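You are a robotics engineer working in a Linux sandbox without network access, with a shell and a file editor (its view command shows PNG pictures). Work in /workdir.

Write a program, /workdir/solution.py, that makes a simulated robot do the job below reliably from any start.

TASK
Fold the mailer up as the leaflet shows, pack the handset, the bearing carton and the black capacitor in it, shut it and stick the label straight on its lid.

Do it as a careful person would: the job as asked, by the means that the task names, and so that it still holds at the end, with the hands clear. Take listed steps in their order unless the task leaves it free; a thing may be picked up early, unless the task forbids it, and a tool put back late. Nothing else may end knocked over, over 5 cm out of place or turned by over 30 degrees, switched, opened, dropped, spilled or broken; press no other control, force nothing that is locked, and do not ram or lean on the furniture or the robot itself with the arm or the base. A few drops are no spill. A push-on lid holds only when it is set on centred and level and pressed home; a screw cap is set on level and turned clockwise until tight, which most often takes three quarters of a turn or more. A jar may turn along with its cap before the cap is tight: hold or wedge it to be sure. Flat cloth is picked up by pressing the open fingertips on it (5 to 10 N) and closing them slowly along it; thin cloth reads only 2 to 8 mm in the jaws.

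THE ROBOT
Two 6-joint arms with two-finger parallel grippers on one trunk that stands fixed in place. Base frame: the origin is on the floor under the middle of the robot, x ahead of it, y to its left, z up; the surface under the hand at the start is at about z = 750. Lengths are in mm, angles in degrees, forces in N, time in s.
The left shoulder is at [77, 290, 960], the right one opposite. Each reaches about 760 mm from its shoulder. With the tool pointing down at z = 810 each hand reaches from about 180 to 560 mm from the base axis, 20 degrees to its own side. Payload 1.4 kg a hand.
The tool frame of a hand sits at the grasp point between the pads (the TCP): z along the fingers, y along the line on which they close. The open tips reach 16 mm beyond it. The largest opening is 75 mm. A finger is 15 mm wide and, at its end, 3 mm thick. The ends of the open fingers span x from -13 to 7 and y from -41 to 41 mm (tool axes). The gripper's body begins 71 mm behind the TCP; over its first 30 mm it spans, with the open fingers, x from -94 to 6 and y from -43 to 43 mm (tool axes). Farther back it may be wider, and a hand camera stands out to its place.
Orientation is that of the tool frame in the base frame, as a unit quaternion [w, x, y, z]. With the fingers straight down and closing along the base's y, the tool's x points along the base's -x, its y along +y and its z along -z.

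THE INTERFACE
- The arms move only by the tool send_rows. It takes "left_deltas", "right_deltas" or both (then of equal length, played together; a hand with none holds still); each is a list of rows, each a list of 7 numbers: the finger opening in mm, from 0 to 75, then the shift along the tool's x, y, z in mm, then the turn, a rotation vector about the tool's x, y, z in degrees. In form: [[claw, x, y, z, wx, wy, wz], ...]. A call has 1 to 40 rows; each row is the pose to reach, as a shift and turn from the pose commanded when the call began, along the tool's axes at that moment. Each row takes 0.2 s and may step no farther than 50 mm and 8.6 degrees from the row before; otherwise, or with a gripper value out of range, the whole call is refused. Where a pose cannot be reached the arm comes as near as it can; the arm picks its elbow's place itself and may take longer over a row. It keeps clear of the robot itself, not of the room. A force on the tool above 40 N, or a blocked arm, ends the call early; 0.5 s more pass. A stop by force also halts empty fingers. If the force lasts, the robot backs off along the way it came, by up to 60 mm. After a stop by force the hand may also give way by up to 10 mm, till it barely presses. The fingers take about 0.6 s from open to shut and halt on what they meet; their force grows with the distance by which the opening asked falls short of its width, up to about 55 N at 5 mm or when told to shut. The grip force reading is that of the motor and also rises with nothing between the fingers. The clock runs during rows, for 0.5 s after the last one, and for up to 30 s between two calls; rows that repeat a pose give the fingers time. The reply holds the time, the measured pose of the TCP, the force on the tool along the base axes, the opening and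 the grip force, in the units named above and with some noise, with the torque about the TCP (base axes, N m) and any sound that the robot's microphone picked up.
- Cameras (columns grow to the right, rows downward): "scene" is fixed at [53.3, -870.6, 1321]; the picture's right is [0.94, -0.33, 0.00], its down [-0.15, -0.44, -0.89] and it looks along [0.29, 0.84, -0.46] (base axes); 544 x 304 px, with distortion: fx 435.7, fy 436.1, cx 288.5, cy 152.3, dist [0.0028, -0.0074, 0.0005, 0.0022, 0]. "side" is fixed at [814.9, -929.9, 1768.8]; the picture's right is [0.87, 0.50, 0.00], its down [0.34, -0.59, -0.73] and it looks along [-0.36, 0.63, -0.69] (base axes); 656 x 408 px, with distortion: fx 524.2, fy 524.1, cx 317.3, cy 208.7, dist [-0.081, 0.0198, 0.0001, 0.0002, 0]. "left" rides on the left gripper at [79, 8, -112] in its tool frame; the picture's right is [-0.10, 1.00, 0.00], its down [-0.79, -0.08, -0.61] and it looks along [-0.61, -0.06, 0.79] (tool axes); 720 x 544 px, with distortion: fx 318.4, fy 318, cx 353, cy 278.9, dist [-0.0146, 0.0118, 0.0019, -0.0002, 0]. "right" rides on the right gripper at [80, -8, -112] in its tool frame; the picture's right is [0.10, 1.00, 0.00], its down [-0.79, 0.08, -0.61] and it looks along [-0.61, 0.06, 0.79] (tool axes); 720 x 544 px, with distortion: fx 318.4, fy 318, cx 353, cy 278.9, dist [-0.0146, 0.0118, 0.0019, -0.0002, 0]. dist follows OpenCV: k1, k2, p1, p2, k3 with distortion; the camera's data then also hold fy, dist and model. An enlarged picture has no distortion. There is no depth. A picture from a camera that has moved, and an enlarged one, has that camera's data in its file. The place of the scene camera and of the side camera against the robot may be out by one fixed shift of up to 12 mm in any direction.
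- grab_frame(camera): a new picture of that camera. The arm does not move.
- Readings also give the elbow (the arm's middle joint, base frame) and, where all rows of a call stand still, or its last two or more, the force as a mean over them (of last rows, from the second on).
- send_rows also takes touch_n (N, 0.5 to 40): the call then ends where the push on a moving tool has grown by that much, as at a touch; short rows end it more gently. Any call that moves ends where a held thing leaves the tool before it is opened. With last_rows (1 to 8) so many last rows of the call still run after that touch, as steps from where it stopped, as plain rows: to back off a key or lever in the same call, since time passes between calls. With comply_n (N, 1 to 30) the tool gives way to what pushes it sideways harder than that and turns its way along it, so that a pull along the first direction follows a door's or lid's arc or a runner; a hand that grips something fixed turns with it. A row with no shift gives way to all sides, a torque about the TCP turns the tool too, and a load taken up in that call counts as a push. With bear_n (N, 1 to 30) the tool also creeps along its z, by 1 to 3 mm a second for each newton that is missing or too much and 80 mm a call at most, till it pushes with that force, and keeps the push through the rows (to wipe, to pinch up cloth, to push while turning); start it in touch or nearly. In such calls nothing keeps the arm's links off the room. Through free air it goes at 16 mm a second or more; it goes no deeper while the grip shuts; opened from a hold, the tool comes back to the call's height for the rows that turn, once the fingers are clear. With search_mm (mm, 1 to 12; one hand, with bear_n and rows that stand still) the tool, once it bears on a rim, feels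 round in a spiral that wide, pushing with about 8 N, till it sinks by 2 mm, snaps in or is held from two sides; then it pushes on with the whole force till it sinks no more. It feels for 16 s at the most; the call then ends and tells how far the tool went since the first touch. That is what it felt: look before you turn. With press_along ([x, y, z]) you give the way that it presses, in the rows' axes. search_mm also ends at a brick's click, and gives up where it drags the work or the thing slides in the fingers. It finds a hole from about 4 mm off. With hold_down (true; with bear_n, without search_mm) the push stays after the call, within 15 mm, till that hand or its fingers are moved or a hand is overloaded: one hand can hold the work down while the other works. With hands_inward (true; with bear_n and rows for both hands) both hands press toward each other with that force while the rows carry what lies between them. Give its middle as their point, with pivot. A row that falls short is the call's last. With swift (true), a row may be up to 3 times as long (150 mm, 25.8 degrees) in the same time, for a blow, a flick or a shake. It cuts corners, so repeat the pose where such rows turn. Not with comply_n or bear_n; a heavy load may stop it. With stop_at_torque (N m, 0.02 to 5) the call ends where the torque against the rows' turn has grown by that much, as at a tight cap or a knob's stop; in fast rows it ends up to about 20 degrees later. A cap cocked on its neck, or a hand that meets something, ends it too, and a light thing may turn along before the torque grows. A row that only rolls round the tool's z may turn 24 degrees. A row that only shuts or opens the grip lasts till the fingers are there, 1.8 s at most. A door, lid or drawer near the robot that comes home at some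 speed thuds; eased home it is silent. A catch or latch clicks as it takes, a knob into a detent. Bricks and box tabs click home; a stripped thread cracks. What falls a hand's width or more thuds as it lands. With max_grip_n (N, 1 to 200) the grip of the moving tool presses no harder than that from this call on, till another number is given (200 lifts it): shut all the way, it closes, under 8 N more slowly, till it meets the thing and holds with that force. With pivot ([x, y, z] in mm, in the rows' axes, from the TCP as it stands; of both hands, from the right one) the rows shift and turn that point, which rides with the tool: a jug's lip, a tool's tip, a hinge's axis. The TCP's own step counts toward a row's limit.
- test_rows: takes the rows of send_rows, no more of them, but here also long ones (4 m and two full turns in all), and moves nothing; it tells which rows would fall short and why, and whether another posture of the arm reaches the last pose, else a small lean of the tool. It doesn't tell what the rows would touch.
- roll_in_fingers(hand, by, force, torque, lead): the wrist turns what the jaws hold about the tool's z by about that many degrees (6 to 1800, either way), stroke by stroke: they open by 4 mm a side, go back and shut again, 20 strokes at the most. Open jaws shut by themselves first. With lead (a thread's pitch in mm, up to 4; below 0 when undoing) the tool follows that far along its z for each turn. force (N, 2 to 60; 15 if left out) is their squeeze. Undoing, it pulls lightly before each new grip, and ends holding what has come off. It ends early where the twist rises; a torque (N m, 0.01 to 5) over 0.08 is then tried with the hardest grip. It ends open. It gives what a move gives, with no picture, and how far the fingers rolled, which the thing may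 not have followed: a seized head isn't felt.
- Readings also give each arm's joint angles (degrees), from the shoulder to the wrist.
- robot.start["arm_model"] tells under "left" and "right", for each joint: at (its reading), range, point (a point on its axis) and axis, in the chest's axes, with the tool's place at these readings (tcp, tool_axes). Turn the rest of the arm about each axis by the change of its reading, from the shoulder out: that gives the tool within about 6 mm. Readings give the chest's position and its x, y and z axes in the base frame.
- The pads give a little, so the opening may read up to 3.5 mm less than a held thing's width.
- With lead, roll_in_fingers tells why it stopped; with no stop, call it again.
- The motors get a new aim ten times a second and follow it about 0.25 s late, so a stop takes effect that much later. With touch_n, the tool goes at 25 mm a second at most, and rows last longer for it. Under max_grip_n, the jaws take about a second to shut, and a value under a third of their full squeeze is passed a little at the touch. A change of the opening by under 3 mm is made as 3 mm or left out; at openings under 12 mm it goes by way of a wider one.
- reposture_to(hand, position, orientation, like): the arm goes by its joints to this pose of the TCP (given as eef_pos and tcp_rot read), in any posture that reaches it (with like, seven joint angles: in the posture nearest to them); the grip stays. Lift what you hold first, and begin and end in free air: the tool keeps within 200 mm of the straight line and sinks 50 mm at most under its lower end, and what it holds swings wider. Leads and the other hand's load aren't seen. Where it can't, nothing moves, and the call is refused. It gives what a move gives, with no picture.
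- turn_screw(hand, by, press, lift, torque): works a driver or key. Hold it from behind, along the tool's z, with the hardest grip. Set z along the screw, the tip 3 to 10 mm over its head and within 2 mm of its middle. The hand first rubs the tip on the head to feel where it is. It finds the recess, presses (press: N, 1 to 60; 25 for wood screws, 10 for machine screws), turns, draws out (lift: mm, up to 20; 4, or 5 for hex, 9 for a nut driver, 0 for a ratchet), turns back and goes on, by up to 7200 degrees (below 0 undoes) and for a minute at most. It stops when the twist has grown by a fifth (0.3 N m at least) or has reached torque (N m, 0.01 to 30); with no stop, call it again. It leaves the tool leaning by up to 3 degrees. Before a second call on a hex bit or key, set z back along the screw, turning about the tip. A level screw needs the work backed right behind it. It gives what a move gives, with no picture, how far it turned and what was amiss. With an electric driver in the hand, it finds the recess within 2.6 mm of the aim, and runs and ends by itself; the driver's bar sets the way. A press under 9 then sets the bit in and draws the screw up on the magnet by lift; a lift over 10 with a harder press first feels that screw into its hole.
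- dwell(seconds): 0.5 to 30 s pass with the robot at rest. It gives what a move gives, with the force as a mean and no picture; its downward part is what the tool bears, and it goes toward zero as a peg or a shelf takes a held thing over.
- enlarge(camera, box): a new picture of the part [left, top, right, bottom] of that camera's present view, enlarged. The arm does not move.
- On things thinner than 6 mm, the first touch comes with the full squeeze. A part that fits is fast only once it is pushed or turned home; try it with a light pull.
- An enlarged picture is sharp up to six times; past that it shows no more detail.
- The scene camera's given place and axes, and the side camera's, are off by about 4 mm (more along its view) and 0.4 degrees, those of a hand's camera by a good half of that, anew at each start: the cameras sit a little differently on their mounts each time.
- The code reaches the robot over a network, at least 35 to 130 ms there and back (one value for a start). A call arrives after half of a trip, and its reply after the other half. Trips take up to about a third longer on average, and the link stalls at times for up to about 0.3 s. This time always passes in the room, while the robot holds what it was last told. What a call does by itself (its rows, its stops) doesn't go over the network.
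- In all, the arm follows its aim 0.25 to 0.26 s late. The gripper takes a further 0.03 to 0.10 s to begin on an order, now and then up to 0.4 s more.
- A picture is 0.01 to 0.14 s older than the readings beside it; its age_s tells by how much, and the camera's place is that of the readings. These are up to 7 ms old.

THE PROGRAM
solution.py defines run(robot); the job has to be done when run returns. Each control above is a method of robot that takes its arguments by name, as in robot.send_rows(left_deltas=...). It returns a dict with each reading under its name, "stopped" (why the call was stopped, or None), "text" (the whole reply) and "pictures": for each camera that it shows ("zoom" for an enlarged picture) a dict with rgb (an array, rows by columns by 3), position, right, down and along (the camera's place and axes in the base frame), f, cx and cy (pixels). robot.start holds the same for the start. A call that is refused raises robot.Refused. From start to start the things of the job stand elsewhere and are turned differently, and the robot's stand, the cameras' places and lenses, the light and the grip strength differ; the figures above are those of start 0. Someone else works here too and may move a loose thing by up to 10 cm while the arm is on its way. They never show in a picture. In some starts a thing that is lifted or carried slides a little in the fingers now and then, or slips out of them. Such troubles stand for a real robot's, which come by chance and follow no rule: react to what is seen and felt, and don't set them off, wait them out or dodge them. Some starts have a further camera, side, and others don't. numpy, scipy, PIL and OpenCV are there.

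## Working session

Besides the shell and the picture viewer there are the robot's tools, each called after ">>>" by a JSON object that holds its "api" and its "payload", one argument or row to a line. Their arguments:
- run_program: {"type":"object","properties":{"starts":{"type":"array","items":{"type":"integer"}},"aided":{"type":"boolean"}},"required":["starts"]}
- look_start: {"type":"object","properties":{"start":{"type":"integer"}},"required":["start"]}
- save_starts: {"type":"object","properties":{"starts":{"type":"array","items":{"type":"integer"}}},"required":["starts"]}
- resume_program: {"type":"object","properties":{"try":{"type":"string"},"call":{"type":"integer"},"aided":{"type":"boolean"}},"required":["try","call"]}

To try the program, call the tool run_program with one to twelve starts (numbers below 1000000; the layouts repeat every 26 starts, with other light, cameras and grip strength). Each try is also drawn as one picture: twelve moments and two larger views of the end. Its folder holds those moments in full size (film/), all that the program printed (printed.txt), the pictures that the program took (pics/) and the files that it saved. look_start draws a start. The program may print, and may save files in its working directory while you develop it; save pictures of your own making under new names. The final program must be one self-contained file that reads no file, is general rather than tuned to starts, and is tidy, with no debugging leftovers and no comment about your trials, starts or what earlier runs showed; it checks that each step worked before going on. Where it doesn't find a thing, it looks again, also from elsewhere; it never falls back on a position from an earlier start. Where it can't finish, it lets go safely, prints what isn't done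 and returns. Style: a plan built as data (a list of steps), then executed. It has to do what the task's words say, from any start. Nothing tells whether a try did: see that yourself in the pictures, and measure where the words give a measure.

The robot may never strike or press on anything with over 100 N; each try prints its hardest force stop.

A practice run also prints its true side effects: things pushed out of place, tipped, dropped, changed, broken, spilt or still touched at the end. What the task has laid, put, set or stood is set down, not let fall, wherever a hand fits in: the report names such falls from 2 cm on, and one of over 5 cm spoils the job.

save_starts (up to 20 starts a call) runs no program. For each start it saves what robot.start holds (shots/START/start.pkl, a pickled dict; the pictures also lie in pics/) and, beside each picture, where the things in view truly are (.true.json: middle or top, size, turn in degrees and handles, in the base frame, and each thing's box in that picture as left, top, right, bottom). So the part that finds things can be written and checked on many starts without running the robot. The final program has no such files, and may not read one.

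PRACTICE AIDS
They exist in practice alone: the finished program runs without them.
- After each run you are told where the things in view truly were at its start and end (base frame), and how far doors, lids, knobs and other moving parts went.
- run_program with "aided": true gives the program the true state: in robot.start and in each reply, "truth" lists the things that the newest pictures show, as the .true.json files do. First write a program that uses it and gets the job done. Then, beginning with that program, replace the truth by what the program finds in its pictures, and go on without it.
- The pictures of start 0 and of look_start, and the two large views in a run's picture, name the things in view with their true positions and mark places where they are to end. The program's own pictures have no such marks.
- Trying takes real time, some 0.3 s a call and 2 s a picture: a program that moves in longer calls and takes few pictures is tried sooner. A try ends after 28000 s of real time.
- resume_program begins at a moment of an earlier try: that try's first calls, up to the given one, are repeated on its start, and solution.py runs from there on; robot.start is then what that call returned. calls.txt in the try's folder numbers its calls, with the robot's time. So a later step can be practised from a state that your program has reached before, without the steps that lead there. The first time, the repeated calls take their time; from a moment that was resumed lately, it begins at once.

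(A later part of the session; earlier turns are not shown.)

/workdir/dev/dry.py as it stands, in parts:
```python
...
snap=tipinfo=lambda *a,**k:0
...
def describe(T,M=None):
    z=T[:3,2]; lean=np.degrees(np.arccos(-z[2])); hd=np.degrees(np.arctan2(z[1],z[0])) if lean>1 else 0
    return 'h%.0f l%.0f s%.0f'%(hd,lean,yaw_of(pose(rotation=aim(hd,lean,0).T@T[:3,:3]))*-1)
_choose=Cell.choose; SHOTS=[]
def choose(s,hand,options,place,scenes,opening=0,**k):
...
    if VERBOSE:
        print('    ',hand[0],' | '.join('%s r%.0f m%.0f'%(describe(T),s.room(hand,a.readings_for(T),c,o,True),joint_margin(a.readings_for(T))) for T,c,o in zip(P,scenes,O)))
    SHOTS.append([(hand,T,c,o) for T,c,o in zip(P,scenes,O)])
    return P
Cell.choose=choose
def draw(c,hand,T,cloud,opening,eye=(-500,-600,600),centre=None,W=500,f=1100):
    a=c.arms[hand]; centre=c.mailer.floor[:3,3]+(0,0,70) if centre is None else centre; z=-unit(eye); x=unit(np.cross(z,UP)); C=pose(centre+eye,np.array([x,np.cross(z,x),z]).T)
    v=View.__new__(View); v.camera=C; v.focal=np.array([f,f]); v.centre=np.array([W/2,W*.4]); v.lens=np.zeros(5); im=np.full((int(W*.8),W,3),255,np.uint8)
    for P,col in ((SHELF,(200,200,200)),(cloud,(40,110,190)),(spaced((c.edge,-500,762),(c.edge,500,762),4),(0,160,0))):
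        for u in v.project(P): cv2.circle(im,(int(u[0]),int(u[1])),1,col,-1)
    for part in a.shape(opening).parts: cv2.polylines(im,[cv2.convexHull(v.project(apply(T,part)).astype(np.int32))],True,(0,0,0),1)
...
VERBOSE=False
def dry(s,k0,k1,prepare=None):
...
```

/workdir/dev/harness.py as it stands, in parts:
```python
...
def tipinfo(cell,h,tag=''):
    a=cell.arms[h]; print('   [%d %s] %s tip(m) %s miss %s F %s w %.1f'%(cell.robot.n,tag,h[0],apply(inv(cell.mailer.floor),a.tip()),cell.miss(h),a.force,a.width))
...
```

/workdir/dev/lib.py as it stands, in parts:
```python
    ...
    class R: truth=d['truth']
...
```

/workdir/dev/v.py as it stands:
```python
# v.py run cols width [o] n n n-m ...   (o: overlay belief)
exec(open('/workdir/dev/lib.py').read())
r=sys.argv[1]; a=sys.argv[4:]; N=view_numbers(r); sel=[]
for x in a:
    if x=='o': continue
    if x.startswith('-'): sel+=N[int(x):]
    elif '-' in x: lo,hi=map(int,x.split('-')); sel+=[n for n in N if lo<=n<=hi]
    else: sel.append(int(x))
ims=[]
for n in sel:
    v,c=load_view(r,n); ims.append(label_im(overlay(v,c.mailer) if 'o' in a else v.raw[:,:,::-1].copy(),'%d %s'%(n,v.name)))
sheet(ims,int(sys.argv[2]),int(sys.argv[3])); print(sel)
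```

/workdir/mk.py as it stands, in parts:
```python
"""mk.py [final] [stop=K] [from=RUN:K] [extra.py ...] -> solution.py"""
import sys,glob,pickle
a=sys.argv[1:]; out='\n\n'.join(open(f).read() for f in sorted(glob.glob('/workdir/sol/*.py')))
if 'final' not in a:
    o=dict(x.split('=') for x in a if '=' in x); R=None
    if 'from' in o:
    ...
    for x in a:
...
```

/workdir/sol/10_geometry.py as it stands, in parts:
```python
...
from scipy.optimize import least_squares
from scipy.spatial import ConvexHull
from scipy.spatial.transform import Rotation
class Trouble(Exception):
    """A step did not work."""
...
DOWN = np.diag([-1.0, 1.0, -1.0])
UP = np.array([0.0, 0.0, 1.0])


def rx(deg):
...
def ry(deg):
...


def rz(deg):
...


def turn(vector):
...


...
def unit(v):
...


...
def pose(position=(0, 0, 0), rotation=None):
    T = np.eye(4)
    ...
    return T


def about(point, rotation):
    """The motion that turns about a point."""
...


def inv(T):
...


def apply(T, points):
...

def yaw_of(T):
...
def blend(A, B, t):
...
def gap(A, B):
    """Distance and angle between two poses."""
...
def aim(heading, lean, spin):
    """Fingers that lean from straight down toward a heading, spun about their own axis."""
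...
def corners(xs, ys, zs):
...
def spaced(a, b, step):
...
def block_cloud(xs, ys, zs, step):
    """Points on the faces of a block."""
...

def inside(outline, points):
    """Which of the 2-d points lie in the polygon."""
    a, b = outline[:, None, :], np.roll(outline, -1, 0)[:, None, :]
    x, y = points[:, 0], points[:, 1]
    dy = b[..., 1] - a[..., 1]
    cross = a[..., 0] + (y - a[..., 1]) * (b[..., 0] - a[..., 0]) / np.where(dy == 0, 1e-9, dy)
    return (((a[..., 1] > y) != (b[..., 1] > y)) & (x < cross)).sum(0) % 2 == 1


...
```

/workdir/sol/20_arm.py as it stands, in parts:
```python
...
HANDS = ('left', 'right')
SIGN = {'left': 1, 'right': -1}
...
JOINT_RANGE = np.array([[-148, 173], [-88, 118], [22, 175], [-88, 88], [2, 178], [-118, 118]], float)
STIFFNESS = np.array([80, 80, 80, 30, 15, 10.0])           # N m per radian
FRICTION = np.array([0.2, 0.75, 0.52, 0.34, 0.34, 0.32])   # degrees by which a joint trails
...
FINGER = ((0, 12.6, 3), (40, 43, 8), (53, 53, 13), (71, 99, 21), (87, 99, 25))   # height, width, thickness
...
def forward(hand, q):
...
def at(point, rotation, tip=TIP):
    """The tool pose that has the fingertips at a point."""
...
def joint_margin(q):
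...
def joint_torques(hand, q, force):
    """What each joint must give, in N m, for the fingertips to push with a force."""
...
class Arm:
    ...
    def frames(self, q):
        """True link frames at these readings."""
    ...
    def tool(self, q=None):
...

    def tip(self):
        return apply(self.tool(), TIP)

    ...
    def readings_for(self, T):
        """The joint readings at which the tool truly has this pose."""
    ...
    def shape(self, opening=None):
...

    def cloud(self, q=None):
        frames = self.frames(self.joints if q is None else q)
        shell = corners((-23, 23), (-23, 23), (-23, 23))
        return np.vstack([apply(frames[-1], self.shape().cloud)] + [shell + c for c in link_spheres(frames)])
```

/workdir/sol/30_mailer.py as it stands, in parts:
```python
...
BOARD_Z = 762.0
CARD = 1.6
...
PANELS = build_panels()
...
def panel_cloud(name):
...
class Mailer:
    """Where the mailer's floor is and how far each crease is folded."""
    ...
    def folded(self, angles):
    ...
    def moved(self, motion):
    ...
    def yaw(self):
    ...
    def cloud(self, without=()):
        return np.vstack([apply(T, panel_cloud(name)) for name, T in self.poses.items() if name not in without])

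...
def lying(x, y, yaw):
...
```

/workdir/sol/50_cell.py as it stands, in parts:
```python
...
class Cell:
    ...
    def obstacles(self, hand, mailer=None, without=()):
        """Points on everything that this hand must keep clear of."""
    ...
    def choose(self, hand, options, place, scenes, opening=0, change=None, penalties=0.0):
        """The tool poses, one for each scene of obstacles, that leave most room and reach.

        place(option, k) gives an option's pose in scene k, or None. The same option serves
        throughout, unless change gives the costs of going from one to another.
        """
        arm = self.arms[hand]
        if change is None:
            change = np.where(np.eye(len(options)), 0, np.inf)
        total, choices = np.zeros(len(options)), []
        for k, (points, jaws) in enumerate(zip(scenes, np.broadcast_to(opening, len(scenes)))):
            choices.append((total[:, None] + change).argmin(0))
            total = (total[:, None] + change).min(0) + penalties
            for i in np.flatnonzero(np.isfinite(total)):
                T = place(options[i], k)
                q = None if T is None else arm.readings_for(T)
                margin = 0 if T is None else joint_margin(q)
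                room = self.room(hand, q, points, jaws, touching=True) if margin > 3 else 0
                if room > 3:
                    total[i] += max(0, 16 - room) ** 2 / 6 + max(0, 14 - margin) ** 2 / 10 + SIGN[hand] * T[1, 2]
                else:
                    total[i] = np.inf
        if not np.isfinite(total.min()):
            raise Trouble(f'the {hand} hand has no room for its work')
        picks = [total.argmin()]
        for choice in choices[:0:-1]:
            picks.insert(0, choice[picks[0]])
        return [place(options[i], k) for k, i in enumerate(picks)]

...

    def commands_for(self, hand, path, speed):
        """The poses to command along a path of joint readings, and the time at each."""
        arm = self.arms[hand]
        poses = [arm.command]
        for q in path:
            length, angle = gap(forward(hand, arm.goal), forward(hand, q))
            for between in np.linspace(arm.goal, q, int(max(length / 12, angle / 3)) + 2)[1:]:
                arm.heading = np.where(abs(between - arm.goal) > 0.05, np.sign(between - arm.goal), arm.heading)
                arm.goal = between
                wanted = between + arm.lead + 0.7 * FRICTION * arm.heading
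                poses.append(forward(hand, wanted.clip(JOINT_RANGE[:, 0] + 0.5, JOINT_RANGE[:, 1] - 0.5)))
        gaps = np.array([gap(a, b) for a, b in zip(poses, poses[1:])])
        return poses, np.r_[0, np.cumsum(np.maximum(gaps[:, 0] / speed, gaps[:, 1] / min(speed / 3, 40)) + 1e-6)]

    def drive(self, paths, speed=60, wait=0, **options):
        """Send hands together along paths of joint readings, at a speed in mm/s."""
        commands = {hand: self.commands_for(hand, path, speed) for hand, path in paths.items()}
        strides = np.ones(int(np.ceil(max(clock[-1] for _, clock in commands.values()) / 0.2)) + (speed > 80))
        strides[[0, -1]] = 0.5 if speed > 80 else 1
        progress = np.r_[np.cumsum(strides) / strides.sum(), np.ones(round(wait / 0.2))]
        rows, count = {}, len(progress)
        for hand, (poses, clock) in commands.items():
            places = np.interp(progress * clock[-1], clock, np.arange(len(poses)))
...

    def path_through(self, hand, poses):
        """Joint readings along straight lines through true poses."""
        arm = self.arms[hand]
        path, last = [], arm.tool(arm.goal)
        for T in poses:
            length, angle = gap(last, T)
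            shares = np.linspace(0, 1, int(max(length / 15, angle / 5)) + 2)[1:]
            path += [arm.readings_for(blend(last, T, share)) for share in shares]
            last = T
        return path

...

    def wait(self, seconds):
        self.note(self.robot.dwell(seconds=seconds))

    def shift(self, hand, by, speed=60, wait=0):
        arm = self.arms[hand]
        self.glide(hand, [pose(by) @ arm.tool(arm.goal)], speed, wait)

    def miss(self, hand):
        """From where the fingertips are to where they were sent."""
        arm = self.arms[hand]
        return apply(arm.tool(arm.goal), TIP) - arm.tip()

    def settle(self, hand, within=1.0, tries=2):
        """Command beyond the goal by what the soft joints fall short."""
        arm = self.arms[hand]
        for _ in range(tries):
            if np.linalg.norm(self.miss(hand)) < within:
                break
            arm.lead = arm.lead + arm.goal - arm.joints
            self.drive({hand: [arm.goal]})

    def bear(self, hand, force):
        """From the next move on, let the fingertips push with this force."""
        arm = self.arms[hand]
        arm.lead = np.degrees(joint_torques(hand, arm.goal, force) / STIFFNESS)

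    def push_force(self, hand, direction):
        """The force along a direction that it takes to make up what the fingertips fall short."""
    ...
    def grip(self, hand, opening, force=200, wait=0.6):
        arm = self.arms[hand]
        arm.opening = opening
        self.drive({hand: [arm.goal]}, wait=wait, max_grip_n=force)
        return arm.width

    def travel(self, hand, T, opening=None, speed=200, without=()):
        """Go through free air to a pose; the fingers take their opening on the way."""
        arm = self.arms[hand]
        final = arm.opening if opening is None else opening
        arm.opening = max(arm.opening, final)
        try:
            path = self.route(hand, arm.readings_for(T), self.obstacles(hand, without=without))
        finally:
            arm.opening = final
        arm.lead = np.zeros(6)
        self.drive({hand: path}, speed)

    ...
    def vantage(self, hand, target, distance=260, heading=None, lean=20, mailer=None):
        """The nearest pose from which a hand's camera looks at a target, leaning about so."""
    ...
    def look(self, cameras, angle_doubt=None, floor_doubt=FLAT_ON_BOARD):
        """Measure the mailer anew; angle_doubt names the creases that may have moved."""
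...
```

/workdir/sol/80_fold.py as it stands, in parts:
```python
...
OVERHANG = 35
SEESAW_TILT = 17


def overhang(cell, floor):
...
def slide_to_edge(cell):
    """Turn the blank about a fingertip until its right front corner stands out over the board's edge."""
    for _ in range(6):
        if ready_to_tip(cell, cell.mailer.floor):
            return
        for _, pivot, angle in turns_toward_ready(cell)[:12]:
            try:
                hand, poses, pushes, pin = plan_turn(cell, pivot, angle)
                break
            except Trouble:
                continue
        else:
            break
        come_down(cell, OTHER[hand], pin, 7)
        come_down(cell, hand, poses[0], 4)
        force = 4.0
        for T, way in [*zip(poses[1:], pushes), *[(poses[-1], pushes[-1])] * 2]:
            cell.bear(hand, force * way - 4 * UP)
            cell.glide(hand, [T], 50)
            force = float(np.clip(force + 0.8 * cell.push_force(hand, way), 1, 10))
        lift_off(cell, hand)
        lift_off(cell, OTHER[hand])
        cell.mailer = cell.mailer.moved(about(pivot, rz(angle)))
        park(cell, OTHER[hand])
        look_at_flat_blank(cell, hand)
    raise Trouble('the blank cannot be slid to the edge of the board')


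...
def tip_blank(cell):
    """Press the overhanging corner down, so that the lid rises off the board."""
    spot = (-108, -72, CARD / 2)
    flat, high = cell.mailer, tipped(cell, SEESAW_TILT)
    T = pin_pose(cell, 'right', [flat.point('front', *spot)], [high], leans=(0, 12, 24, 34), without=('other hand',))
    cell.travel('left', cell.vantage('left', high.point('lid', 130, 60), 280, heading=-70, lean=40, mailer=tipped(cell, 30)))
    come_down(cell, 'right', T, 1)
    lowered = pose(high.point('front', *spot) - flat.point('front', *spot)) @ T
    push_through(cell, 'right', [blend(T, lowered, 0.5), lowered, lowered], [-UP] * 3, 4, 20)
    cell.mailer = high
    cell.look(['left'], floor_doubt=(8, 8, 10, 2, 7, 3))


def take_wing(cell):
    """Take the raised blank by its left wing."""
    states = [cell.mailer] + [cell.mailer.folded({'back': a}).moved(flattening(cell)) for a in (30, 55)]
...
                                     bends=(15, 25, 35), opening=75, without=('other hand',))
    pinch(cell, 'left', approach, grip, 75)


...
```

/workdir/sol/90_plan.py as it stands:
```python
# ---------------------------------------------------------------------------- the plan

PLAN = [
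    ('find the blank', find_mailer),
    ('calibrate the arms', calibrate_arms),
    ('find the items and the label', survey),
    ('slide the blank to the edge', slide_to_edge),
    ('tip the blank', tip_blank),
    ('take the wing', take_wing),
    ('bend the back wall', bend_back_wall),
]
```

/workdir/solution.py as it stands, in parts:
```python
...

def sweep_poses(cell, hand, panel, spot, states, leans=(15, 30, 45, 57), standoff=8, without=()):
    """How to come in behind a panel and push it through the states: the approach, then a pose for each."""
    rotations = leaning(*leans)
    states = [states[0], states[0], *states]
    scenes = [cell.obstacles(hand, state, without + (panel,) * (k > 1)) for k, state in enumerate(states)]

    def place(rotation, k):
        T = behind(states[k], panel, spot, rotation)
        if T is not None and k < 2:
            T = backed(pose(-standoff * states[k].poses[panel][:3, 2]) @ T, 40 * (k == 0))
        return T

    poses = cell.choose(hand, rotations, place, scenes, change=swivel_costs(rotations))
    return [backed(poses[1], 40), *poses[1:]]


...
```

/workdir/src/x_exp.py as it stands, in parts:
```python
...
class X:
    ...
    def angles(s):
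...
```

```bash
cd /workdir && python3 - <<'EOF'
p='sol/50_cell.py'; s=open(p).read()
a=s.index('    def commands_for'); b=s.index('    def drive')
s=s[:a]+'''    def commands_for(self, hand, path, speed):
        """The poses to command along a path of (joint readings, lead), and the time at each."""
        arm = self.arms[hand]
        poses = [arm.command]
        for point in path:
            length, angle = gap(forward(hand, arm.goal), forward(hand, point[0]))
            for q, lead in np.linspace((arm.goal, arm.lead), point, int(max(length / 12, angle / 3)) + 2)[1:]:
                arm.heading = np.where(abs(q - arm.goal) > 0.05, np.sign(q - arm.goal), arm.heading)
                arm.goal, arm.lead = q, lead
                wanted = q + lead + 0.7 * FRICTION * arm.heading
                poses.append(forward(hand, wanted.clip(JOINT_RANGE[:, 0] + 0.5, JOINT_RANGE[:, 1] - 0.5)))
        gaps = np.array([gap(a, b) for a, b in zip(poses, poses[1:])])
        return poses, np.r_[0, np.cumsum(np.maximum(gaps[:, 0] / speed, gaps[:, 1] / min(speed / 2, 40)) + 1e-6)]

'''+s[b:]
a=s.index('    def path_through'); b=s.index('    def wait(')
s=s[:a]+'''    def path_through(self, hand, poses, forces=None):
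        """Straight lines through true poses; the command leads by what makes the fingertips push with the forces."""
        arm = self.arms[hand]
        path, last, lead = [], arm.tool(arm.goal), arm.lead
        for k, T in enumerate(poses):
            before = lead
            if forces is not None:
                force = np.broadcast_to(forces, (len(poses), 3))[k]
                lead = np.degrees(joint_torques(hand, arm.readings_for(T), force) / STIFFNESS)
            length, angle = gap(last, T)
            shares = np.linspace(0, 1, int(max(length / 15, angle / 5)) + 2)[1:]
            path += [(arm.readings_for(blend(last, T, share)), before + share * (lead - before)) for share in shares]
            last = T
        return path

    def glide(self, hand, poses, forces=None, speed=60, wait=0, **options):
        return self.drive({hand: self.path_through(hand, poses, forces)}, speed, wait, **options)

'''+s[b:]
a=s.index('    def shift('); b=s.index('    def miss(')
s=s[:a]+s[b:]
s=s.replace("""            arm.lead = arm.lead + arm.goal - arm.joints
            self.drive({hand: [arm.goal]})

    def bear(self, hand, force):
        \"\"\"From the next move on, let the fingertips push with this force.\"\"\"
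        arm = self.arms[hand]
        arm.lead = np.degrees(joint_torques(hand, arm.goal, force) / STIFFNESS)
""","""            self.drive({hand: [(arm.goal, arm.lead + arm.goal - arm.joints)]})
""")
s=s.replace("self.drive({hand: [arm.goal]}, wait=wait, max_grip_n=force)","self.drive({hand: [(arm.goal, arm.lead)]}, wait=wait, max_grip_n=force)")
s=s.replace("""        arm.lead = np.zeros(6)
        self.drive({hand: path}, speed)""","""        self.drive({hand: [(q, np.zeros(6)) for q in path]}, speed)""")
s=s.replace("""            total = (total[:, None] + change).min(0) + penalties
""","""            total = (total[:, None] + change).min(0) + np.broadcast_to(penalties, (len(scenes), len(options)))[k]
""")
open(p,'w').write(s)
p='sol/20_arm.py'; s=open(p).read()
s=s.replace("""    def tip(self):""","""    def target(self):
        return self.tool(self.goal)

    def tip(self):""")
open(p,'w').write(s)
p='sol/10_geometry.py'; s=open(p).read()
s=s.replace("""UP = np.array([0.0, 0.0, 1.0])
""","""UP = np.array([0.0, 0.0, 1.0])
ZERO = np.zeros(3)
""")
s=s.replace("""def inside(outline""","""def thinned(points, step=6):
    return points[np.unique(points // step @ (1, 1e3, 1e6), return_index=True)[1]]


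def inside(outline""")
open(p,'w').write(s)
EOF
sed -i 's/arm\.tool(arm\.goal)/arm.target()/g' sol/50_cell.py
cat > sol/70_skills.py <<'EOF'
# ---------------------------------------------------------------------------- what a hand can do

FINGER_ENDS = corners((-7.6, 5), (-3, 3), (16,))
PINCH_FORCE = 25
PIN_FORCE = 16


def leaning(*leans, step=30):
    """All ways to hold the tool at these leans."""
    return [aim(heading, lean, spin) for lean in leans for heading in (range(0, 360, step) if lean else (0,))
            for spin in range(0, 360, step)]


def swivel_costs(rotations, most=35):
    rotations = np.array(rotations)
    apart = np.degrees(np.arccos(((np.einsum('aij,bij->ab', rotations, rotations) - 1) / 2).clip(-1, 1)))
    return np.where(apart <= most, 0.2 * apart, np.inf)


def standing(point, rotation, normal=UP):
    """The pose in which the shut fingertips just touch a surface at a point."""
    T = at(point, rotation)
    return pose(-normal * ((apply(T, FINGER_ENDS) - point) @ normal).min()) @ T


def backed(T, distance):
    return T @ pose((0, 0, -distance))


def raised(T, height):
    return pose(height * UP) @ T


def swept_by(cell, hand, poses, opening=0):
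    """Points on a hand in all of these poses."""
    arm = cell.arms[hand]
    return thinned(np.vstack([arm.cloud(arm.readings_for(T), opening) for T in poses]))


def watch(cell, hand):
    """Stand back to the hand's own side, its camera on the mailer."""
    target = cell.mailer.point('floor', 10, 30 * SIGN[hand], 30)
    cell.travel(hand, cell.vantage(hand, target, 310, heading=cell.mailer.yaw() - 60 * SIGN[hand], lean=42))


def come_down(cell, hand, T, force, height=25):
    """Set the shut fingertips down at a pose and press with a force."""
    cell.travel(hand, raised(T, height), 0)
    cell.glide(hand, [raised(T, 4)])
    cell.settle(hand, 2, 1)
    cell.glide(hand, [T, T], [ZERO, -force * UP], 40, wait=0.2)
    if cell.miss(hand)[2] > 6:
        raise Trouble(f'the {hand} hand finds nothing to press on')


def lift_off(cell, hand, height=25):
    T = cell.arms[hand].target()
    cell.glide(hand, [T, raised(T, height)], ZERO, 70)


def pin_pose(cell, hand, points, states=(), leans=(0, 15, 30, 42), without=(), beside=np.zeros((0, 3))):
    """How to press on one of these points of the mailer, clear of the states that it will pass."""
    later = thinned(np.vstack([beside] + [cell.obstacles(hand, state, without) for state in (cell.mailer, *states)]))
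    options = list(product(points, leaning(*leans)))
    place = lambda option, k: raised(standing(*option), 25 * k)
    penalties = np.array([3 * (1 + R[2, 2]) for _, R in options]) + np.repeat(range(len(points)), len(options) // len(points))
    return cell.choose(hand, options, place, [later, cell.obstacles(hand, without=without)], penalties=penalties)[0]


def pinch_poses(cell, hand, panel, spot, headings, states, bends=(0,), opening=30, without=()):
    """How to take a panel by its faces at a spot: the approach, then the grip in each state.

    The shutting jaws may fold the panel further by one of the bends.
    """
    _, crease, axis, _ = PANELS[panel]
    options = list(product(bends, headings, (1, -1)))
    grips = [about(crease, turn(axis * bend)) @ pose((*spot, 0), rz(heading) @ [[0, 0, 1], [flip, 0, 0], [0, flip, 0]])
             for bend, heading, flip in options]
    states = [states[0], states[0], *states]
    scenes = [cell.obstacles(hand, state, without + (panel,) * (k > 1)) for k, state in enumerate(states)]
    place = lambda grip, k: backed(states[k].poses[panel] @ grip, 45 * (k == 0))
    openings = [opening, opening] + [5] * (len(states) - 2)
    return cell.choose(hand, grips, place, scenes, openings, penalties=np.array([abs(o[0]) / 10 for o in options]))


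def pinch(cell, hand, approach, grip, opening=30):
    cell.travel(hand, approach, opening)
    cell.glide(hand, [grip])
    cell.settle(hand, 2, 1)
    cell.grip(hand, 0, PINCH_FORCE, 1.2)


def holding(cell, hand, panel):
    """Gives, for a state of the mailer, the pose of the hand that holds this panel."""
    grip = inv(cell.mailer.poses[panel]) @ cell.arms[hand].target()
    return lambda state: state.poses[panel] @ grip


def let_go(cell, hand, opening=30, distance=45):
    cell.grip(hand, opening)
    cell.glide(hand, [backed(cell.arms[hand].target(), distance)], ZERO, 90)


def push_through(cell, hand, poses, directions, force, corrections=2, speed=60):
    """Follow poses against what resists along the directions, till the last is reached; returns the force."""
    cell.glide(hand, poses, force * np.array(directions), speed)
    for _ in range(corrections):
        force = float(np.clip(force + cell.push_force(hand, directions[-1]), 0, 22))
        cell.glide(hand, poses[-1:], force * directions[-1], speed)
    return force


def sprung_back(angle):
    """Where a crease comes to rest after it was held at an angle."""
    return max(0.0, 0.62 * (angle - 12))


def overfold(angle):
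    return angle / 0.62 + 12


@lru_cache(maxsize=None)
def finger_cloud():
    """Points along the edges of the shut fingers."""
    edges = [(x, s * thick, 16 - height) for height, width, thick in FINGER for x in (5, 5 - width) for s in (1, -1)]
    return np.vstack([spaced(a, b, 4) for a, b in zip(edges, edges[4:])])


def behind(mailer, panel, spot, rotation):
    """The shut fingers, their tips under a spot, just touching a panel's outer face; and the tips' gap."""
    frame = mailer.poses[panel]
    T = at(mailer.point(panel, *spot), rotation)
    fingers = apply(inv(frame) @ T, finger_cloud())
    depth = fingers[inside(PANELS[panel][3], fingers), 2].max()
    return pose(-(depth + CARD / 2) * frame[:3, 2]) @ T, depth


def sweep_poses(cell, hand, panel, spot, states, leans=(15, 30, 45, 57), standoff=8, without=(), beside=np.zeros((0, 3))):
    """How to come in behind a panel and push it through the states: two poses of approach, then one for each."""
    rotations = leaning(*leans)
    states = [states[0], states[0], *states]
    scenes = [np.vstack([beside, cell.obstacles(hand, state, without + (panel,) * (k > 1))]) for k, state in enumerate(states)]
    touches = [[behind(state, panel, spot, R) for R in rotations] for state in states[2:]]
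    touches = touches[:1] * 2 + touches
    depths = np.array([[depth for _, depth in row] for row in touches])

    def place(i, k):
        T = touches[k][i][0]
        return T if k > 1 else backed(pose(-standoff * states[k].poses[panel][:3, 2]) @ T, 40 * (k == 0))

    poses = cell.choose(hand, range(len(rotations)), place, scenes, change=swivel_costs(rotations),
                        penalties=np.where(depths < 22, depths / 2, np.inf))
    return [backed(poses[1], 40), *poses[1:]]


def stages(mailer, crease, end, step=20):
    """The states on the way to a crease's angle."""
    return [mailer.folded({crease: angle}) for angle in spaced(mailer.angles[crease], end, step)]
EOF
python3 - <<'EOF'
p='/workdir/sol/20_arm.py'; s=open(p).read()
s=s.replace("""    def cloud(self, q=None):""","""    def cloud(self, q=None, opening=None):""").replace("apply(frames[-1], self.shape().cloud)","apply(frames[-1], self.shape(opening).cloud)")
open(p,'w').write(s)
p='/workdir/sol/80_fold.py'; s=open(p).read()
a=s.index("        force = 4.0\n"); b=s.index("        lift_off(cell, hand)")
s=s[:a]+"""        force = 3.0
        cell.glide(hand, poses[1:], force * np.array(pushes) - 4 * UP, 50)
        for _ in range(2):
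            force = float(np.clip(force + 0.8 * cell.push_force(hand, pushes[-1]), 1, 10))
            cell.glide(hand, poses[-1:], force * pushes[-1] - 4 * UP, 50)
"""+s[b:]
s=s.replace("push_through(cell, 'right', [blend(T, lowered, 0.5), lowered, lowered], [-UP] * 3, 4, 20)","push_through(cell, 'right', [lowered], [-UP], 4, speed=20)")
a=s.index('def take_wing')
s=s[:a]+'''def laid_flat(cell):
    """The tipped blank with its floor back on the board."""
    normal = cell.mailer.floor[:3, 2]
    back = about((cell.edge, cell.mailer.floor[1, 3], BOARD_Z), turn(np.degrees(np.cross(normal, UP))))
    floor = back @ cell.mailer.floor
    return Mailer(lying(*floor[:2, 3], yaw_of(floor)), cell.mailer.angles)


def hinged(flat, angle):
    """The blank swung up about its front crease."""
    return Mailer(flat.floor @ about(PANELS['front'][1], ry(-angle)), flat.angles | {'front': angle})


def take_wing(cell):
    """Take the raised blank by its left wing."""
    flat = laid_flat(cell)
    states = [cell.mailer, hinged(flat, 30), hinged(flat, FIRST_BEND), flat.folded({'back': 30}), flat.folded({'back': FIRST_BEND})]
    approach, grip, *_ = pinch_poses(cell, 'left', 'left wing', (186, 120), range(-100, -39, 10), states,
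                                     bends=(15, 25, 35), opening=75, without=('other hand',))
    pinch(cell, 'left', approach, grip, 75)
    lift_off(cell, 'right')


def swing(cell, follow, states, force):
    """Swing the held wing through the states and wait for the crease to take a set."""
    push_through(cell, 'left', [follow(state) for state in states], [state.poses['lid'][:3, 2] for state in states], force, 1)
    cell.mailer = states[-1]
    cell.wait(3)


def bend_front_wall(cell):
    """Hold the front wall down and swing the rest up, so that the wall will stand off the board."""
    flat, follow = laid_flat(cell), holding(cell, 'left', 'left wing')
    states = [hinged(flat, angle) for angle in spaced(15, FIRST_BEND, 12)]
    cell.glide('left', [follow(states[0])])
    cell.mailer = states[0]
    spots = [flat.point('front', -68, y, CARD / 2) for y in (45, 25)]
    T = pin_pose(cell, 'right', spots, states, beside=swept_by(cell, 'left', map(follow, states)))
    come_down(cell, 'right', T, PIN_FORCE + 2)
    swing(cell, follow, states[1:], 2)
    snap(cell, 'swung', ('side',)); tipinfo(cell, 'left'); tipinfo(cell, 'right')
    cell.glide('left', [follow(state) for state in states[-2::-1]], ZERO, 90)
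    lift_off(cell, 'right')
    cell.mailer = states[0].folded({'front': sprung_back(FIRST_BEND)})


def bend_back_wall(cell):
    """Press the floor down and swing the wing up, so that the lid stays raised."""
    high, follow = cell.mailer, holding(cell, 'left', 'left wing')
    flat = high.moved(hinged(high, -15).floor @ inv(high.floor))
    lowering = [Mailer(blend(high.floor, flat.floor, t), flat.angles | {'back': 28 * t}) for t in (0.33, 0.67, 1)]
    states = stages(lowering[-1], 'back', FIRST_BEND, 12)
    cell.mailer = states[0]
    T = pin_pose(cell, 'right', [flat.point('floor', x, -15, CARD / 2) for x in (15, 0)], states,
                 beside=swept_by(cell, 'left', map(follow, states)))
    cell.mailer = high
    presses = [pose(apply(state.floor @ inv(flat.floor), T[:3, 3]), T[:3, :3]) for state in (high, *lowering)]
    cell.travel('right', raised(presses[0], 25), 0)
    cell.glide('right', presses[:1])
    cell.drive({'right': cell.path_through('right', presses[1:], -8 * UP),
                'left': cell.path_through('left', [follow(state) for state in lowering])}, 30)
    cell.glide('right', [T], -PIN_FORCE * UP)
    swing(cell, follow, states[1:], 3.4)
    snap(cell, 'swung', ('side',)); tipinfo(cell, 'left'); tipinfo(cell, 'right')
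    relaxed = stages(cell.mailer, 'back', sprung_back(FIRST_BEND), 12)
    cell.glide('left', [follow(state) for state in relaxed[1:]], ZERO)
    cell.mailer = relaxed[-1]
    lift_off(cell, 'right')
    watch(cell, 'right')


def carry(cell, hand, panel, wish, lift=35):
    """Carry the mailer by a held panel to the free place that is nearest to a wish (x, y, yaw)."""
    arm, start, follow = cell.arms[hand], cell.mailer, holding(cell, hand, panel)
    things = cKDTree(cell.obstacles(hand, without=('other hand', *PANELS)))
    cloud = apply(inv(start.floor), thinned(start.cloud(), 10))
    room = lambda floor: things.query(apply(floor, cloud), distance_upper_bound=30)[0].min()
    worth = lambda x, y, yaw: abs(x - wish[0]) + 0.4 * abs(y - wish[1]) + abs(yaw - wish[2]) + 3 * max(0, 30 - room(lying(x, y, yaw)))
    here = (*start.floor[:2, 3], start.yaw())
    places = [place for place in product(wish[0] + np.arange(-45, 46, 15), here[1] + np.arange(-120, 121, 15),
                                         wish[2] + np.arange(-12, 13, 6)) if place[0] > cell.edge + 75]
    for value, place in sorted((worth(*place), place) for place in places):
        if value > worth(*here) - 20:
            return
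        floors = [raised(blend(start.floor, lying(*place), t), lift) for t in np.linspace(0, 1, 6)] + [lying(*place)]
        states = [Mailer(floor, start.angles) for floor in floors]
        joints = [arm.readings_for(follow(state)) for state in states]
        if min(map(room, floors)) > 12 and min(map(joint_margin, joints)) > 4:
            cell.glide(hand, [follow(state) for state in states], ZERO, 80)
            cell.mailer = states[-1]
            return


def carry_blank(cell):
    carry(cell, 'left', 'left wing', (425, 0, 0))
    let_go(cell, 'left')
    cell.mailer = cell.mailer.folded({'left wing': 12})
    watch(cell, 'left')
    cell.look(HANDS, {'front': 8, 'back': 8, 'lid': 4, 'left wing': 6})


def floor_points(cell, *spots):
    return [cell.mailer.point('floor', x, y, CARD / 2) for x, y in spots]


def keep_free(point):
    """Room for a finger that is to stand on a point."""
    return point + block_cloud((-8, 8), (-8, 8), (0, 80), 8)


def raise_back_wall(cell):
    """Push the lid far over the floor; the finger that holds the floor leaves halfway."""
    end = overfold(89)
    first = stages(cell.mailer, 'back', 122)
    states = first + stages(first[-1], 'back', end)[1:]
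    poses = sweep_poses(cell, 'left', 'left wing', (180, 98), states, without=('other hand',))
    T = pin_pose(cell, 'right', floor_points(cell, (-10, -20), (-25, -35), (-35, -50)), first, leans=(30, 42, 52),
                 without=('other hand',), beside=swept_by(cell, 'left', poses[:len(first) + 2]))
    come_down(cell, 'right', T, PIN_FORCE)
    cell.travel('left', poses[0], 0)
    cell.glide('left', poses[1:3])
    ways = [state.poses['back'][:3, 2] for state in states]
    n = len(first)
    f = push_through(cell, 'left', poses[3:n + 2], ways[1:n], 4, 1)
    cell.mailer = first[-1]
    snap(cell, 'force %.1f' % f); tipinfo(cell, 'left'); tipinfo(cell, 'right')
    ways = [unit(way - UP) for way in ways]
    cell.glide('left', poses[n + 1:n + 2], 1.2 * f * ways[n - 1])
    cell.glide('right', [T, backed(raised(T, 8), 110)], ZERO, 90)
    cell.mailer = states[-1]
    watch(cell, 'right')
    snap(cell, 'unpinned')
    f = push_through(cell, 'left', poses[n + 2:], ways[n:], 1.2 * f)
    snap(cell, 'force %.1f' % f, ('scene', 'side', 'right')); tipinfo(cell, 'left')
    cell.wait(4)
    back = [T for T, state in zip(poses[2:], states) if state.angles['back'] > 62][::-1]
    cell.glide('left', back[1:] + [backed(back[-1], 40)], ZERO, 90)
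    cell.mailer = cell.mailer.folded({'back': 89})
    watch(cell, 'left')
    cell.look(HANDS, {'back': 10, 'lid': 6, 'left wing': 8})


def raise_front_wall(cell):
    states = stages(cell.mailer, 'front', overfold(87))
    spots = floor_points(cell, (22, 40), (25, 55))
    poses = sweep_poses(cell, 'right', 'front', (-103, -35), states, without=('other hand',), beside=keep_free(spots[0]))
    T = pin_pose(cell, 'left', spots, states, leans=(15, 30, 42), without=('other hand',), beside=swept_by(cell, 'right', poses))
    come_down(cell, 'left', T, PIN_FORCE + 2)
    cell.travel('right', poses[0], 0)
    cell.glide('right', poses[1:3])
    ways = [state.poses['front'][:3, 2] for state in states]
    ways = [unit(way * (1, 1, 0.4 if way[2] > 0 else 1)) for way in ways]
    f = push_through(cell, 'right', poses[3:], ways[1:], 10)
    cell.mailer = states[-1]
    snap(cell, 'force %.1f' % f, ('scene', 'side', 'left')); tipinfo(cell, 'left'); tipinfo(cell, 'right')
    cell.wait(4)
    back = [T for T, state in zip(poses[2:], states) if state.angles['front'] > 60][::-1]
    cell.glide('right', back[1:] + [backed(back[-1], 40)], ZERO, 90)
    cell.mailer = cell.mailer.folded({'front': 87})
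    lift_off(cell, 'left')
    watch(cell, 'right')
    watch(cell, 'left')
    cell.look(HANDS, {'front': 10, 'back': 3})
'''
s=s.replace("SEESAW_TILT = 17\n","SEESAW_TILT = 17\nFIRST_BEND = 64\n")
open(p,'w').write(s)
p='/workdir/sol/10_geometry.py'; s=open(p).read()
s=s.replace("from scipy.spatial import ConvexHull","from scipy.spatial import ConvexHull, cKDTree")
open(p,'w').write(s)
p='/workdir/sol/30_mailer.py'; s=open(p).read()
s=s.replace("        return np.vstack([apply(T, panel_cloud(name)) for name, T in self.poses.items() if name not in without])","        clouds = [apply(T, panel_cloud(name)) for name, T in self.poses.items() if name not in without]\n        return np.vstack([np.zeros((0, 3))] + clouds)")
open(p,'w').write(s)
p='/workdir/sol/90_plan.py'; s=open(p).read()
s=s.replace("""    ('bend the back wall', bend_back_wall),
""","""    ('bend the front wall', bend_front_wall),
    ('bend the back wall', bend_back_wall),
    ('carry the blank', carry_blank),
    ('raise the back wall', raise_back_wall),
    ('raise the front wall', raise_front_wall),
""")
open(p,'w').write(s)
EOF
python3 dev/dry.py 3 10 4
```

```text
   3 slide the blank to the edge
     r h90 l15 s-60 r20 m28 | h90 l15 s-60 r12 m32 | h90 l15 s-60 r12 m34 | h90 l15 s-60 r12 m49
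     l h-120 l15 s30 r13 m38 | h-120 l15 s30 r24 m33
   4 tip the blank
     r h90 l12 s-0 r13 m59 | h90 l12 s-0 r25 m58
   5 take the wing
     l h-83 l66 s67 r24 m17 | h-83 l66 s67 r19 m21 | h-83 l66 s67 r23 m21 | h-80 l74 s55 r23 m20 | h-75 l88 s23 r24 m15 | h-80 l74 s55 r22 m20 | h-75 l88 s23 r21 m17
   6 bend the front wall
     r h30 l15 s60 r13 m53 | h30 l15 s60 r23 m48
   7 bend the back wall
     r h90 l15 s-0 r13 m48 | h90 l15 s-0 r24 m44
   8 carry the blank
   9 raise the back wall
4 FAILED 9 raise the back wall the left hand has no room for its work ['raise_back_wall', 'sweep_poses', 'choose', 'choose']
```

```bash
cd /workdir && python3 - <<'EOF'
p='dev/dry.py'; s=open(p).read()
s=s.replace("""    P=_choose(s,hand,options,place,scenes,opening,**k); a=s.arms[hand]; O=np.broadcast_to(opening,len(scenes))
""","""    a=s.arms[hand]; O=np.broadcast_to(opening,len(scenes))
    try: P=_choose(s,hand,options,place,scenes,opening,**k)
    except Trouble:
        if VERBOSE:
            pen=np.broadcast_to(k.get('penalties',0.),(len(scenes),len(options)))
            for j,c in enumerate(scenes):
                Ts=[T for i,o in enumerate(options) if np.isfinite(pen[j,i]) for T in [place(o,j)] if T is not None]
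                R=[(s.room(hand,q,c,O[j],True),joint_margin(q),T) for T in Ts for q in [a.readings_for(T)] if joint_margin(q)>3]; R.sort(key=lambda r:-r[0])
                print('      scene',j,'allowed',len(Ts),'reach',len(R),'room',sum(r[0]>3 for r in R),['%s r%.0f m%.0f'%(describe(r[2]),r[0],r[1]) for r in R[:4]])
        raise
""")
open(p,'w').write(s)
EOF
python3 dev/dry.py 3 10 4 | tail -14
```

```text
     r h90 l15 s-0 r13 m48 | h90 l15 s-0 r24 m44
   8 carry the blank
   9 raise the back wall
      scene 0 allowed 65 reach 0 room 0 []
      scene 1 allowed 65 reach 0 room 0 []
      scene 2 allowed 65 reach 0 room 0 []
      scene 3 allowed 137 reach 1 room 1 ['h-90 l57 s180 r20 m20']
      scene 4 allowed 234 reach 15 room 15 ['h-90 l57 s60 r23 m16', 'h-90 l30 s150 r23 m11', 'h-90 l45 s-0 r22 m27', 'h-90 l57 s-0 r22 m32']
      scene 5 allowed 336 reach 59 room 42 ['h-90 l57 s-30 r25 m16', 'h-60 l57 s90 r24 m46', 'h-60 l45 s90 r24 m55', 'h-90 l45 s60 r23 m28']
      scene 6 allowed 430 reach 121 room 70 ['h-60 l57 s0 r25 m51', 'h-90 l57 s-30 r24 m17', 'h-90 l57 s60 r22 m32', 'h-60 l45 s30 r22 m58']
      scene 7 allowed 506 reach 190 room 118 ['h-60 l57 s30 r23 m46', 'h-90 l57 s-30 r23 m19', 'h-60 l30 s60 r23 m58', 'h-60 l57 s0 r22 m43']
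      scene 8 allowed 547 reach 251 room 183 ['h-90 l57 s-30 r23 m19', 'h-60 l30 s30 r22 m62', 'h-60 l30 s60 r22 m61', 'h-120 l57 s30 r22 m6']
      scene 9 allowed 571 reach 278 room 227 ['h-90 l57 s60 r23 m32', 'h-120 l57 s60 r23 m13', 'h-90 l57 s-30 r22 m20', 'h-60 l30 s60 r22 m53']
4 FAILED 9 raise the back wall the left hand has no room for its work ['raise_back_wall', 'sweep_poses', 'choose', 'choose']
```

```bash
cd /workdir && sed -i "s/poses = sweep_poses(cell, 'left', 'left wing', (180, 98), states, without/poses = sweep_poses(cell, 'left', 'left wing', (180, 100), states, leans=(25, 45, 62, 78), without/" sol/80_fold.py && python3 dev/dry.py 3 10 4 | tail -8
```

```text
   8 carry the blank
   9 raise the back wall
     l h-60 l78 s90 r19 m31 | h-60 l78 s90 r6 m34 | h-60 l78 s90 r21 m34 | h-60 l78 s120 r19 m15 | h-90 l62 s120 r22 m26 | h-90 l62 s120 r20 m26 | h-90 l62 s120 r20 m26 | h-90 l62 s120 r20 m26 | h-90 l62 s120 r21 m26 | h-90 l62 s120 r14 m26
     r h30 l42 s60 r12 m50 | h30 l42 s60 r23 m50
   10 raise the front wall
     r h0 l30 s90 r19 m58 | h0 l30 s90 r12 m59 | h0 l45 s90 r16 m47 | h0 l45 s90 r30 m48 | h0 l45 s90 r30 m49 | h0 l45 s90 r30 m49 | h0 l45 s90 r30 m50 | h0 l45 s90 r30 m51 | h0 l45 s90 r27 m52 | h0 l45 s90 r22 m53
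     l h0 l15 s-90 r4 m51 | h0 l15 s-90 r4 m47
4 ok t167 cpu 9 [425.   -0.9 762.8] -6
```

```bash
cd /workdir && python3 - <<'EOF'
p='/workdir/sol/70_skills.py'; s=open(p).read()
a=s.index('def pin_pose'); b=s.index('def pinch_poses')
s=s[:a]+'''def pin_pose(cell, hand, points, states=(), leans=(0, 15, 30, 42), toward=UP, without=(), beside=np.zeros((0, 3))):
    """How to press on one of these points, clear of the states to come; the hand would lie toward a direction."""
    later = thinned(np.vstack([beside] + [cell.obstacles(hand, state, without) for state in (cell.mailer, *states)]))
    options = list(product(points, leaning(*leans)))
    place = lambda option, k: raised(standing(*option), 25 * k)
    penalties = np.array([10 * (1 + R[:, 2] @ unit(toward)) for _, R in options])
    penalties += np.repeat(range(len(points)), len(options) // len(points))
    return cell.choose(hand, options, place, [later, cell.obstacles(hand, without=without)], penalties=penalties)[0]


'''+s[b:]
s=s.replace("standoff=8, without=(), beside=np.zeros((0, 3))):","standoff=8, without=()):").replace("[np.vstack([beside, cell.obstacles(hand, state, without + (panel,) * (k > 1))]) for k","[cell.obstacles(hand, state, without + (panel,) * (k > 1)) for k")
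open(p,'w').write(s)
p='/workdir/sol/80_fold.py'; s=open(p).read()
a=s.index('def keep_free'); b=s.index('def raise_back_wall')
s=s[:a]+s[b:]
a=s.index("    poses = sweep_poses(cell, 'left', 'left wing'"); b=s.index("    cell.travel('left', poses[0], 0)")
s=s[:a]+'''    T = pin_pose(cell, 'right', floor_points(cell, (-10, -20), (-25, -35), (-35, -50)), first, (30, 42, 52), (-0.5, -1, 1))
    come_down(cell, 'right', T, PIN_FORCE)
    poses = sweep_poses(cell, 'left', 'left wing', (180, 100), states, leans=(25, 45, 62, 78), without=('other hand',))
'''+s[b:]
a=s.index("    spots = floor_points(cell, (22, 40)"); b=s.index("    cell.travel('right', poses[0], 0)")
s=s[:a]+'''    T = pin_pose(cell, 'left', floor_points(cell, (22, 35), (25, 50)), states, (15, 30, 42), (0, 1, 1))
    come_down(cell, 'left', T, PIN_FORCE + 2)
    poses = sweep_poses(cell, 'right', 'front', (-102, -35), states)
'''+s[b:]
open(p,'w').write(s)
EOF
python3 dev/dry.py 3 10 4 | tail -8; python3 mk.py from=026:5
```

```text
   8 carry the blank
   9 raise the back wall
     r h30 l42 s60 r12 m50 | h30 l42 s60 r23 m50
     l h-60 l78 s90 r19 m31 | h-60 l78 s90 r6 m34 | h-60 l78 s90 r21 m34 | h-60 l78 s120 r19 m15 | h-90 l62 s120 r22 m26 | h-90 l62 s120 r20 m26 | h-90 l62 s120 r20 m26 | h-90 l62 s120 r20 m26 | h-90 l62 s120 r21 m26 | h-90 l62 s120 r14 m26
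   10 raise the front wall
     l h-60 l30 s-30 r4 m65 | h-60 l30 s-30 r12 m65
     r h30 l30 s60 r18 m43 | h30 l45 s60 r11 m32 | h30 l45 s60 r21 m32 | h30 l45 s60 r27 m34 | h30 l45 s60 r26 m36 | h30 l45 s60 r25 m37 | h30 l45 s60 r21 m39 | h30 l45 s60 r20 m40 | h30 l45 s60 r15 m42 | h30 l45 s60 r11 m43
4 ok t167 cpu 8 [425.   -0.9 762.8] -6
resume try 026_start4 call 130
```

>>> {"api": "resume_program", "payload": {
  "try": "026_start4",
  "call": 130,
  "aided": true
}}

```text
start 4: the program ran to its end; ended at 269 s after 136 calls; force stops 0; side effects: post bearing on the floor; picture: runs/028_start4/film.png
truly, at the start (base frame, mm): mailer middle [437.0, 10.0, 763.0], turned -90.0 degrees; handset middle [420.0, 396.0, 770.0], turned -44.0 degrees; mailer inside top [441.0, 10.0, 764.0], turned -90.0 degrees; bearing carton middle [320.0, 214.0, 770.0], turned 106.0 degrees; black capacitor middle [486.0, 304.0, 771.0], turned -36.0 degrees; label middle [477.0, -310.0, 837.0], turned -90.0 degrees; mailer right front ear middle [352.0, -98.0, 763.0], turned to -0.0 degrees (shut 90.0, open 0.0); mailer front wall middle [350.0, 10.0, 763.0], turned to 0.0 degrees (shut 90.0, open 0.0); mailer left front ear middle [352.0, 118.0, 763.0], turned to -0.0 degrees (shut 90.0, open 0.0); mailer left inner wall middle [437.0, 193.0, 763.0], turned to -0.0 degrees (shut 90.0, open 0.0); mailer left wall top middle [437.0, 160.0, 763.0], turned to -0.0 degrees (shut 90.0, open 0.0); mailer left outer wall middle [437.0, 127.0, 763.0], turned to 0.0 degrees (shut 90.0, open 0.0); mailer right outer wall middle [437.0, -107.0, 763.0], turned to 0.0 degrees (shut 90.0, open 0.0); mailer right wall top middle [437.0, -140.0, 763.0], turned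 to -0.0 degrees (shut 90.0, open 0.0); mailer right inner wall middle [437.0, -173.0, 763.0], turned to -0.0 degrees (shut 90.0, open 0.0); mailer left back ear middle [522.0, 118.0, 763.0], turned to 0.0 degrees (shut 90.0, open 0.0)
truly, at the end (base frame, mm): mailer middle [394.0, -27.0, 763.0], turned -92.0 degrees; handset middle [420.0, 396.0, 770.0], turned -44.0 degrees; mailer inside top [398.0, -27.0, 764.0], turned -92.0 degrees; bearing carton middle [148.0, 601.0, 8.0], turned 57.0 degrees; black capacitor middle [486.0, 304.0, 771.0], turned -36.0 degrees; label middle [477.0, -310.0, 837.0], turned -90.0 degrees; mailer right front ear middle [328.0, -132.0, 792.0], turned to -12.4 degrees (shut 90.0, open 0.0); mailer left front ear middle [336.0, 83.0, 792.0], turned to -12.4 degrees (shut 90.0, open 0.0); mailer left lid wing middle [517.0, 69.0, 863.0], turned to 10.8 degrees (shut 90.0, open 0.0); mailer left outer wall middle [398.0, 90.0, 763.0], turned to 0.0 degrees (shut 90.0, open 0.0); mailer front wall middle [337.0, -25.0, 794.0], turned to 88.4 degrees (shut 90.0, open 0.0); mailer left back ear middle [471.0, 78.0, 787.0], turned to 0.0 degrees (shut 90.0, open 0.0); mailer left wall top middle [400.0, 123.0, 763.0], turned to -0.0 degrees (shut 90.0, open 0.0); mailer left inner wall middle [401.0, 156.0, 763.0], turned to 0.0 degrees (shut 90.0, open 0.0); mailer right outer wall middle [390.0, -144.0, 763.0], turned to -0.0 degrees (shut 90.0, open 0.0); mailer right wall top middle [389.0, -177.0, 763.0], turned to 1.1 degrees (shut 90.0, open 0.0)
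truly, parts that move: mailer right front ear turns from 90 (shut) to 0 (open) degrees: -0 at the start, -27.7 to 2.5 on the way, -12.4 at the end; mailer front wall turns from 90 (shut) to 0 (open) degrees: 0 at the start, -6.2 to 150.2 on the way, 88.4 at the end; mailer left front ear turns from 90 (shut) to 0 (open) degrees: -0 at the start, -27.7 to 0.1 on the way, -12.4 at the end; mailer left inner wall turns from 90 (shut) to 0 (open) degrees: -0 at the start, -0 to -0 on the way, 0 at the end; mailer left wall top turns from 90 (shut) to 0 (open) degrees: -0 at the start, -0 to -0 on the way, -0 at the end; mailer left outer wall turns from 90 (shut) to 0 (open) degrees: 0 at the start, -0.4 to 0.5 on the way, 0 at the end; mailer right outer wall turns from 90 (shut) to 0 (open) degrees: 0 at the start, 0 to 3.2 on the way, -0 at the end; mailer right wall top turns from 90 (shut) to 0 (open) degrees: -0 at the start, -0 to 1.2 on the way, 1.1 at the end
he wing (call 130)
   [140 t132 real 24 cpu 0] M [381.3  12.6 787.8] yaw -12.6 (true [381.8  13.  787. ] -12 tilt 12) LW 0/23 RO 0/3
== 6 bend the front wall (call 140)
   [156 t151 swung] M [354.1  19.5 813.1] yaw -12.2 (true [354.8  17.  814. ] -13 tilt 65) front 64/65 lid 0/-4 LW 0/25
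   [156 ] l tip(m) [185.6 102.8  13.8] miss [3.2 0.2 2.7] F [ 0.2  0.1 -2.3] w 1.4
   [156 ] r tip(m) [-60.2  43.4   9.9] miss [-1.   1.7  3.6] F [-1.2  0.1 17.9] w 0.0
   [160 t157 real 64 cpu 2] M [383.   13.3 777.3] yaw -12.2 (true [383.8  11.  781. ] -12 tilt 14) front 32/27 LW 0/21
== 7 bend the back wall (call 160)
   [174 t172 swung] M [384.8  12.9 762.8] yaw -12.2 (true [381.8  10.  763. ] -13 tilt 0) front 32/27 back 64/63 LW 0/25
   [174 ] l tip(m) [101.1 102.  121.4] miss [2.6 1.1 3.7] F [ 2.6 -0.8 -3.8] w 1.4
   [174 ] r tip(m) [  5.8 -17.6   0.7] miss [9.5 0.5 2.1] F [-1.6  2.3 15.2] w 0.0
   [180 t179 real 60 cpu 2] M [384.8  12.9 762.8] yaw -12.2 (true [381.8   9.  763. ] -12 tilt 0) front 32/? back 32/32 LW 0/24
== 8 carry the blank (call 180)
   [192 t188 real 19 cpu 1] M [429.5  -8.  762.9] yaw 0.7 (true [429.8  -7.  763. ] 1 tilt 0) front 27/27 back 28/28 LW 13/12
== 9 raise the back wall (call 192)
   [208 t209 force 0.9] M [429.5  -8.  762.9] yaw 0.7 (true [430.8  -7.  763. ] 1 tilt 0) front 27/27 back 122/123 lid 1/6 LW 13/17
   [208 ] l tip(m) [-13.6 101.2  99.4] miss [4.7 0.1 6.3] F [ 0.  -0.7 -1.7] w 0.0
   [208 ] r tip(m) [-39.3 -52.9   1.1] miss [4.2 2.9 4.8] F [-3.6 -2.3 15.8] w 0.0
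   SOUND 212 heard thud
   [216 t216 unpinned] M [429.5  -8.  762.9] yaw 0.7 (true [355.8 -39.  763. ] 16 tilt 0) front 27/? back 156/69 LW 13/13
   [225 t221 force 0.0] M [429.5  -8.  762.9] yaw 0.7 (true [350.8 -42.  763. ] 20 tilt 0) front 27/? back 156/62 LW 13/12
   [225 ] l tip(m) [-58.3 101.7  49.6] miss [ 1.3 -0.8  1.5] F [-0.1  0.8  0.6] w 0.0
   [234 t232 real 85 cpu 4] M [387.7 -29.9 762.7] yaw -2.1 (true [387.8 -29.  763. ] -2 tilt 0) front 27/27 back 55/? LW 11/11
== 10 raise the front wall (call 234)
   [253 t254 force 9.2] M [387.7 -29.9 762.7] yaw -2.1 (true [387.8 -29.  763. ] -2 tilt 0) front 152/150 back 55/55 LFE 0/-28 LW 11/? RFE 0/-28
   [253 ] l tip(m) [19.4 35.8  2.6] miss [ 2.4 -0.8  3.2] F [-0.1  0.3 19.4] w 0.0
   [253 ] r tip(m) [-14.6 -39.7  24.2] miss [-2.2  4.7  0.4] F [-3.2 -0.3  7.1] w 0.0
   [266 t268 real 77 cpu 4] M [388.3 -29.3 762.7] yaw -2.1 (true [387.8 -29.  763. ] -2 tilt 0) front 88/88 back 56/? LFE 0/-12 LW 11/11 RFE 0/-12
```

```bash
cd /workdir && python3 dev/v.py 028 4 400 207 208 215 216 223 224 231 232 251 252 253 266
```

```text
[207, 208, 215, 216, 223, 224, 231, 232, 251, 252, 253, 266]
```

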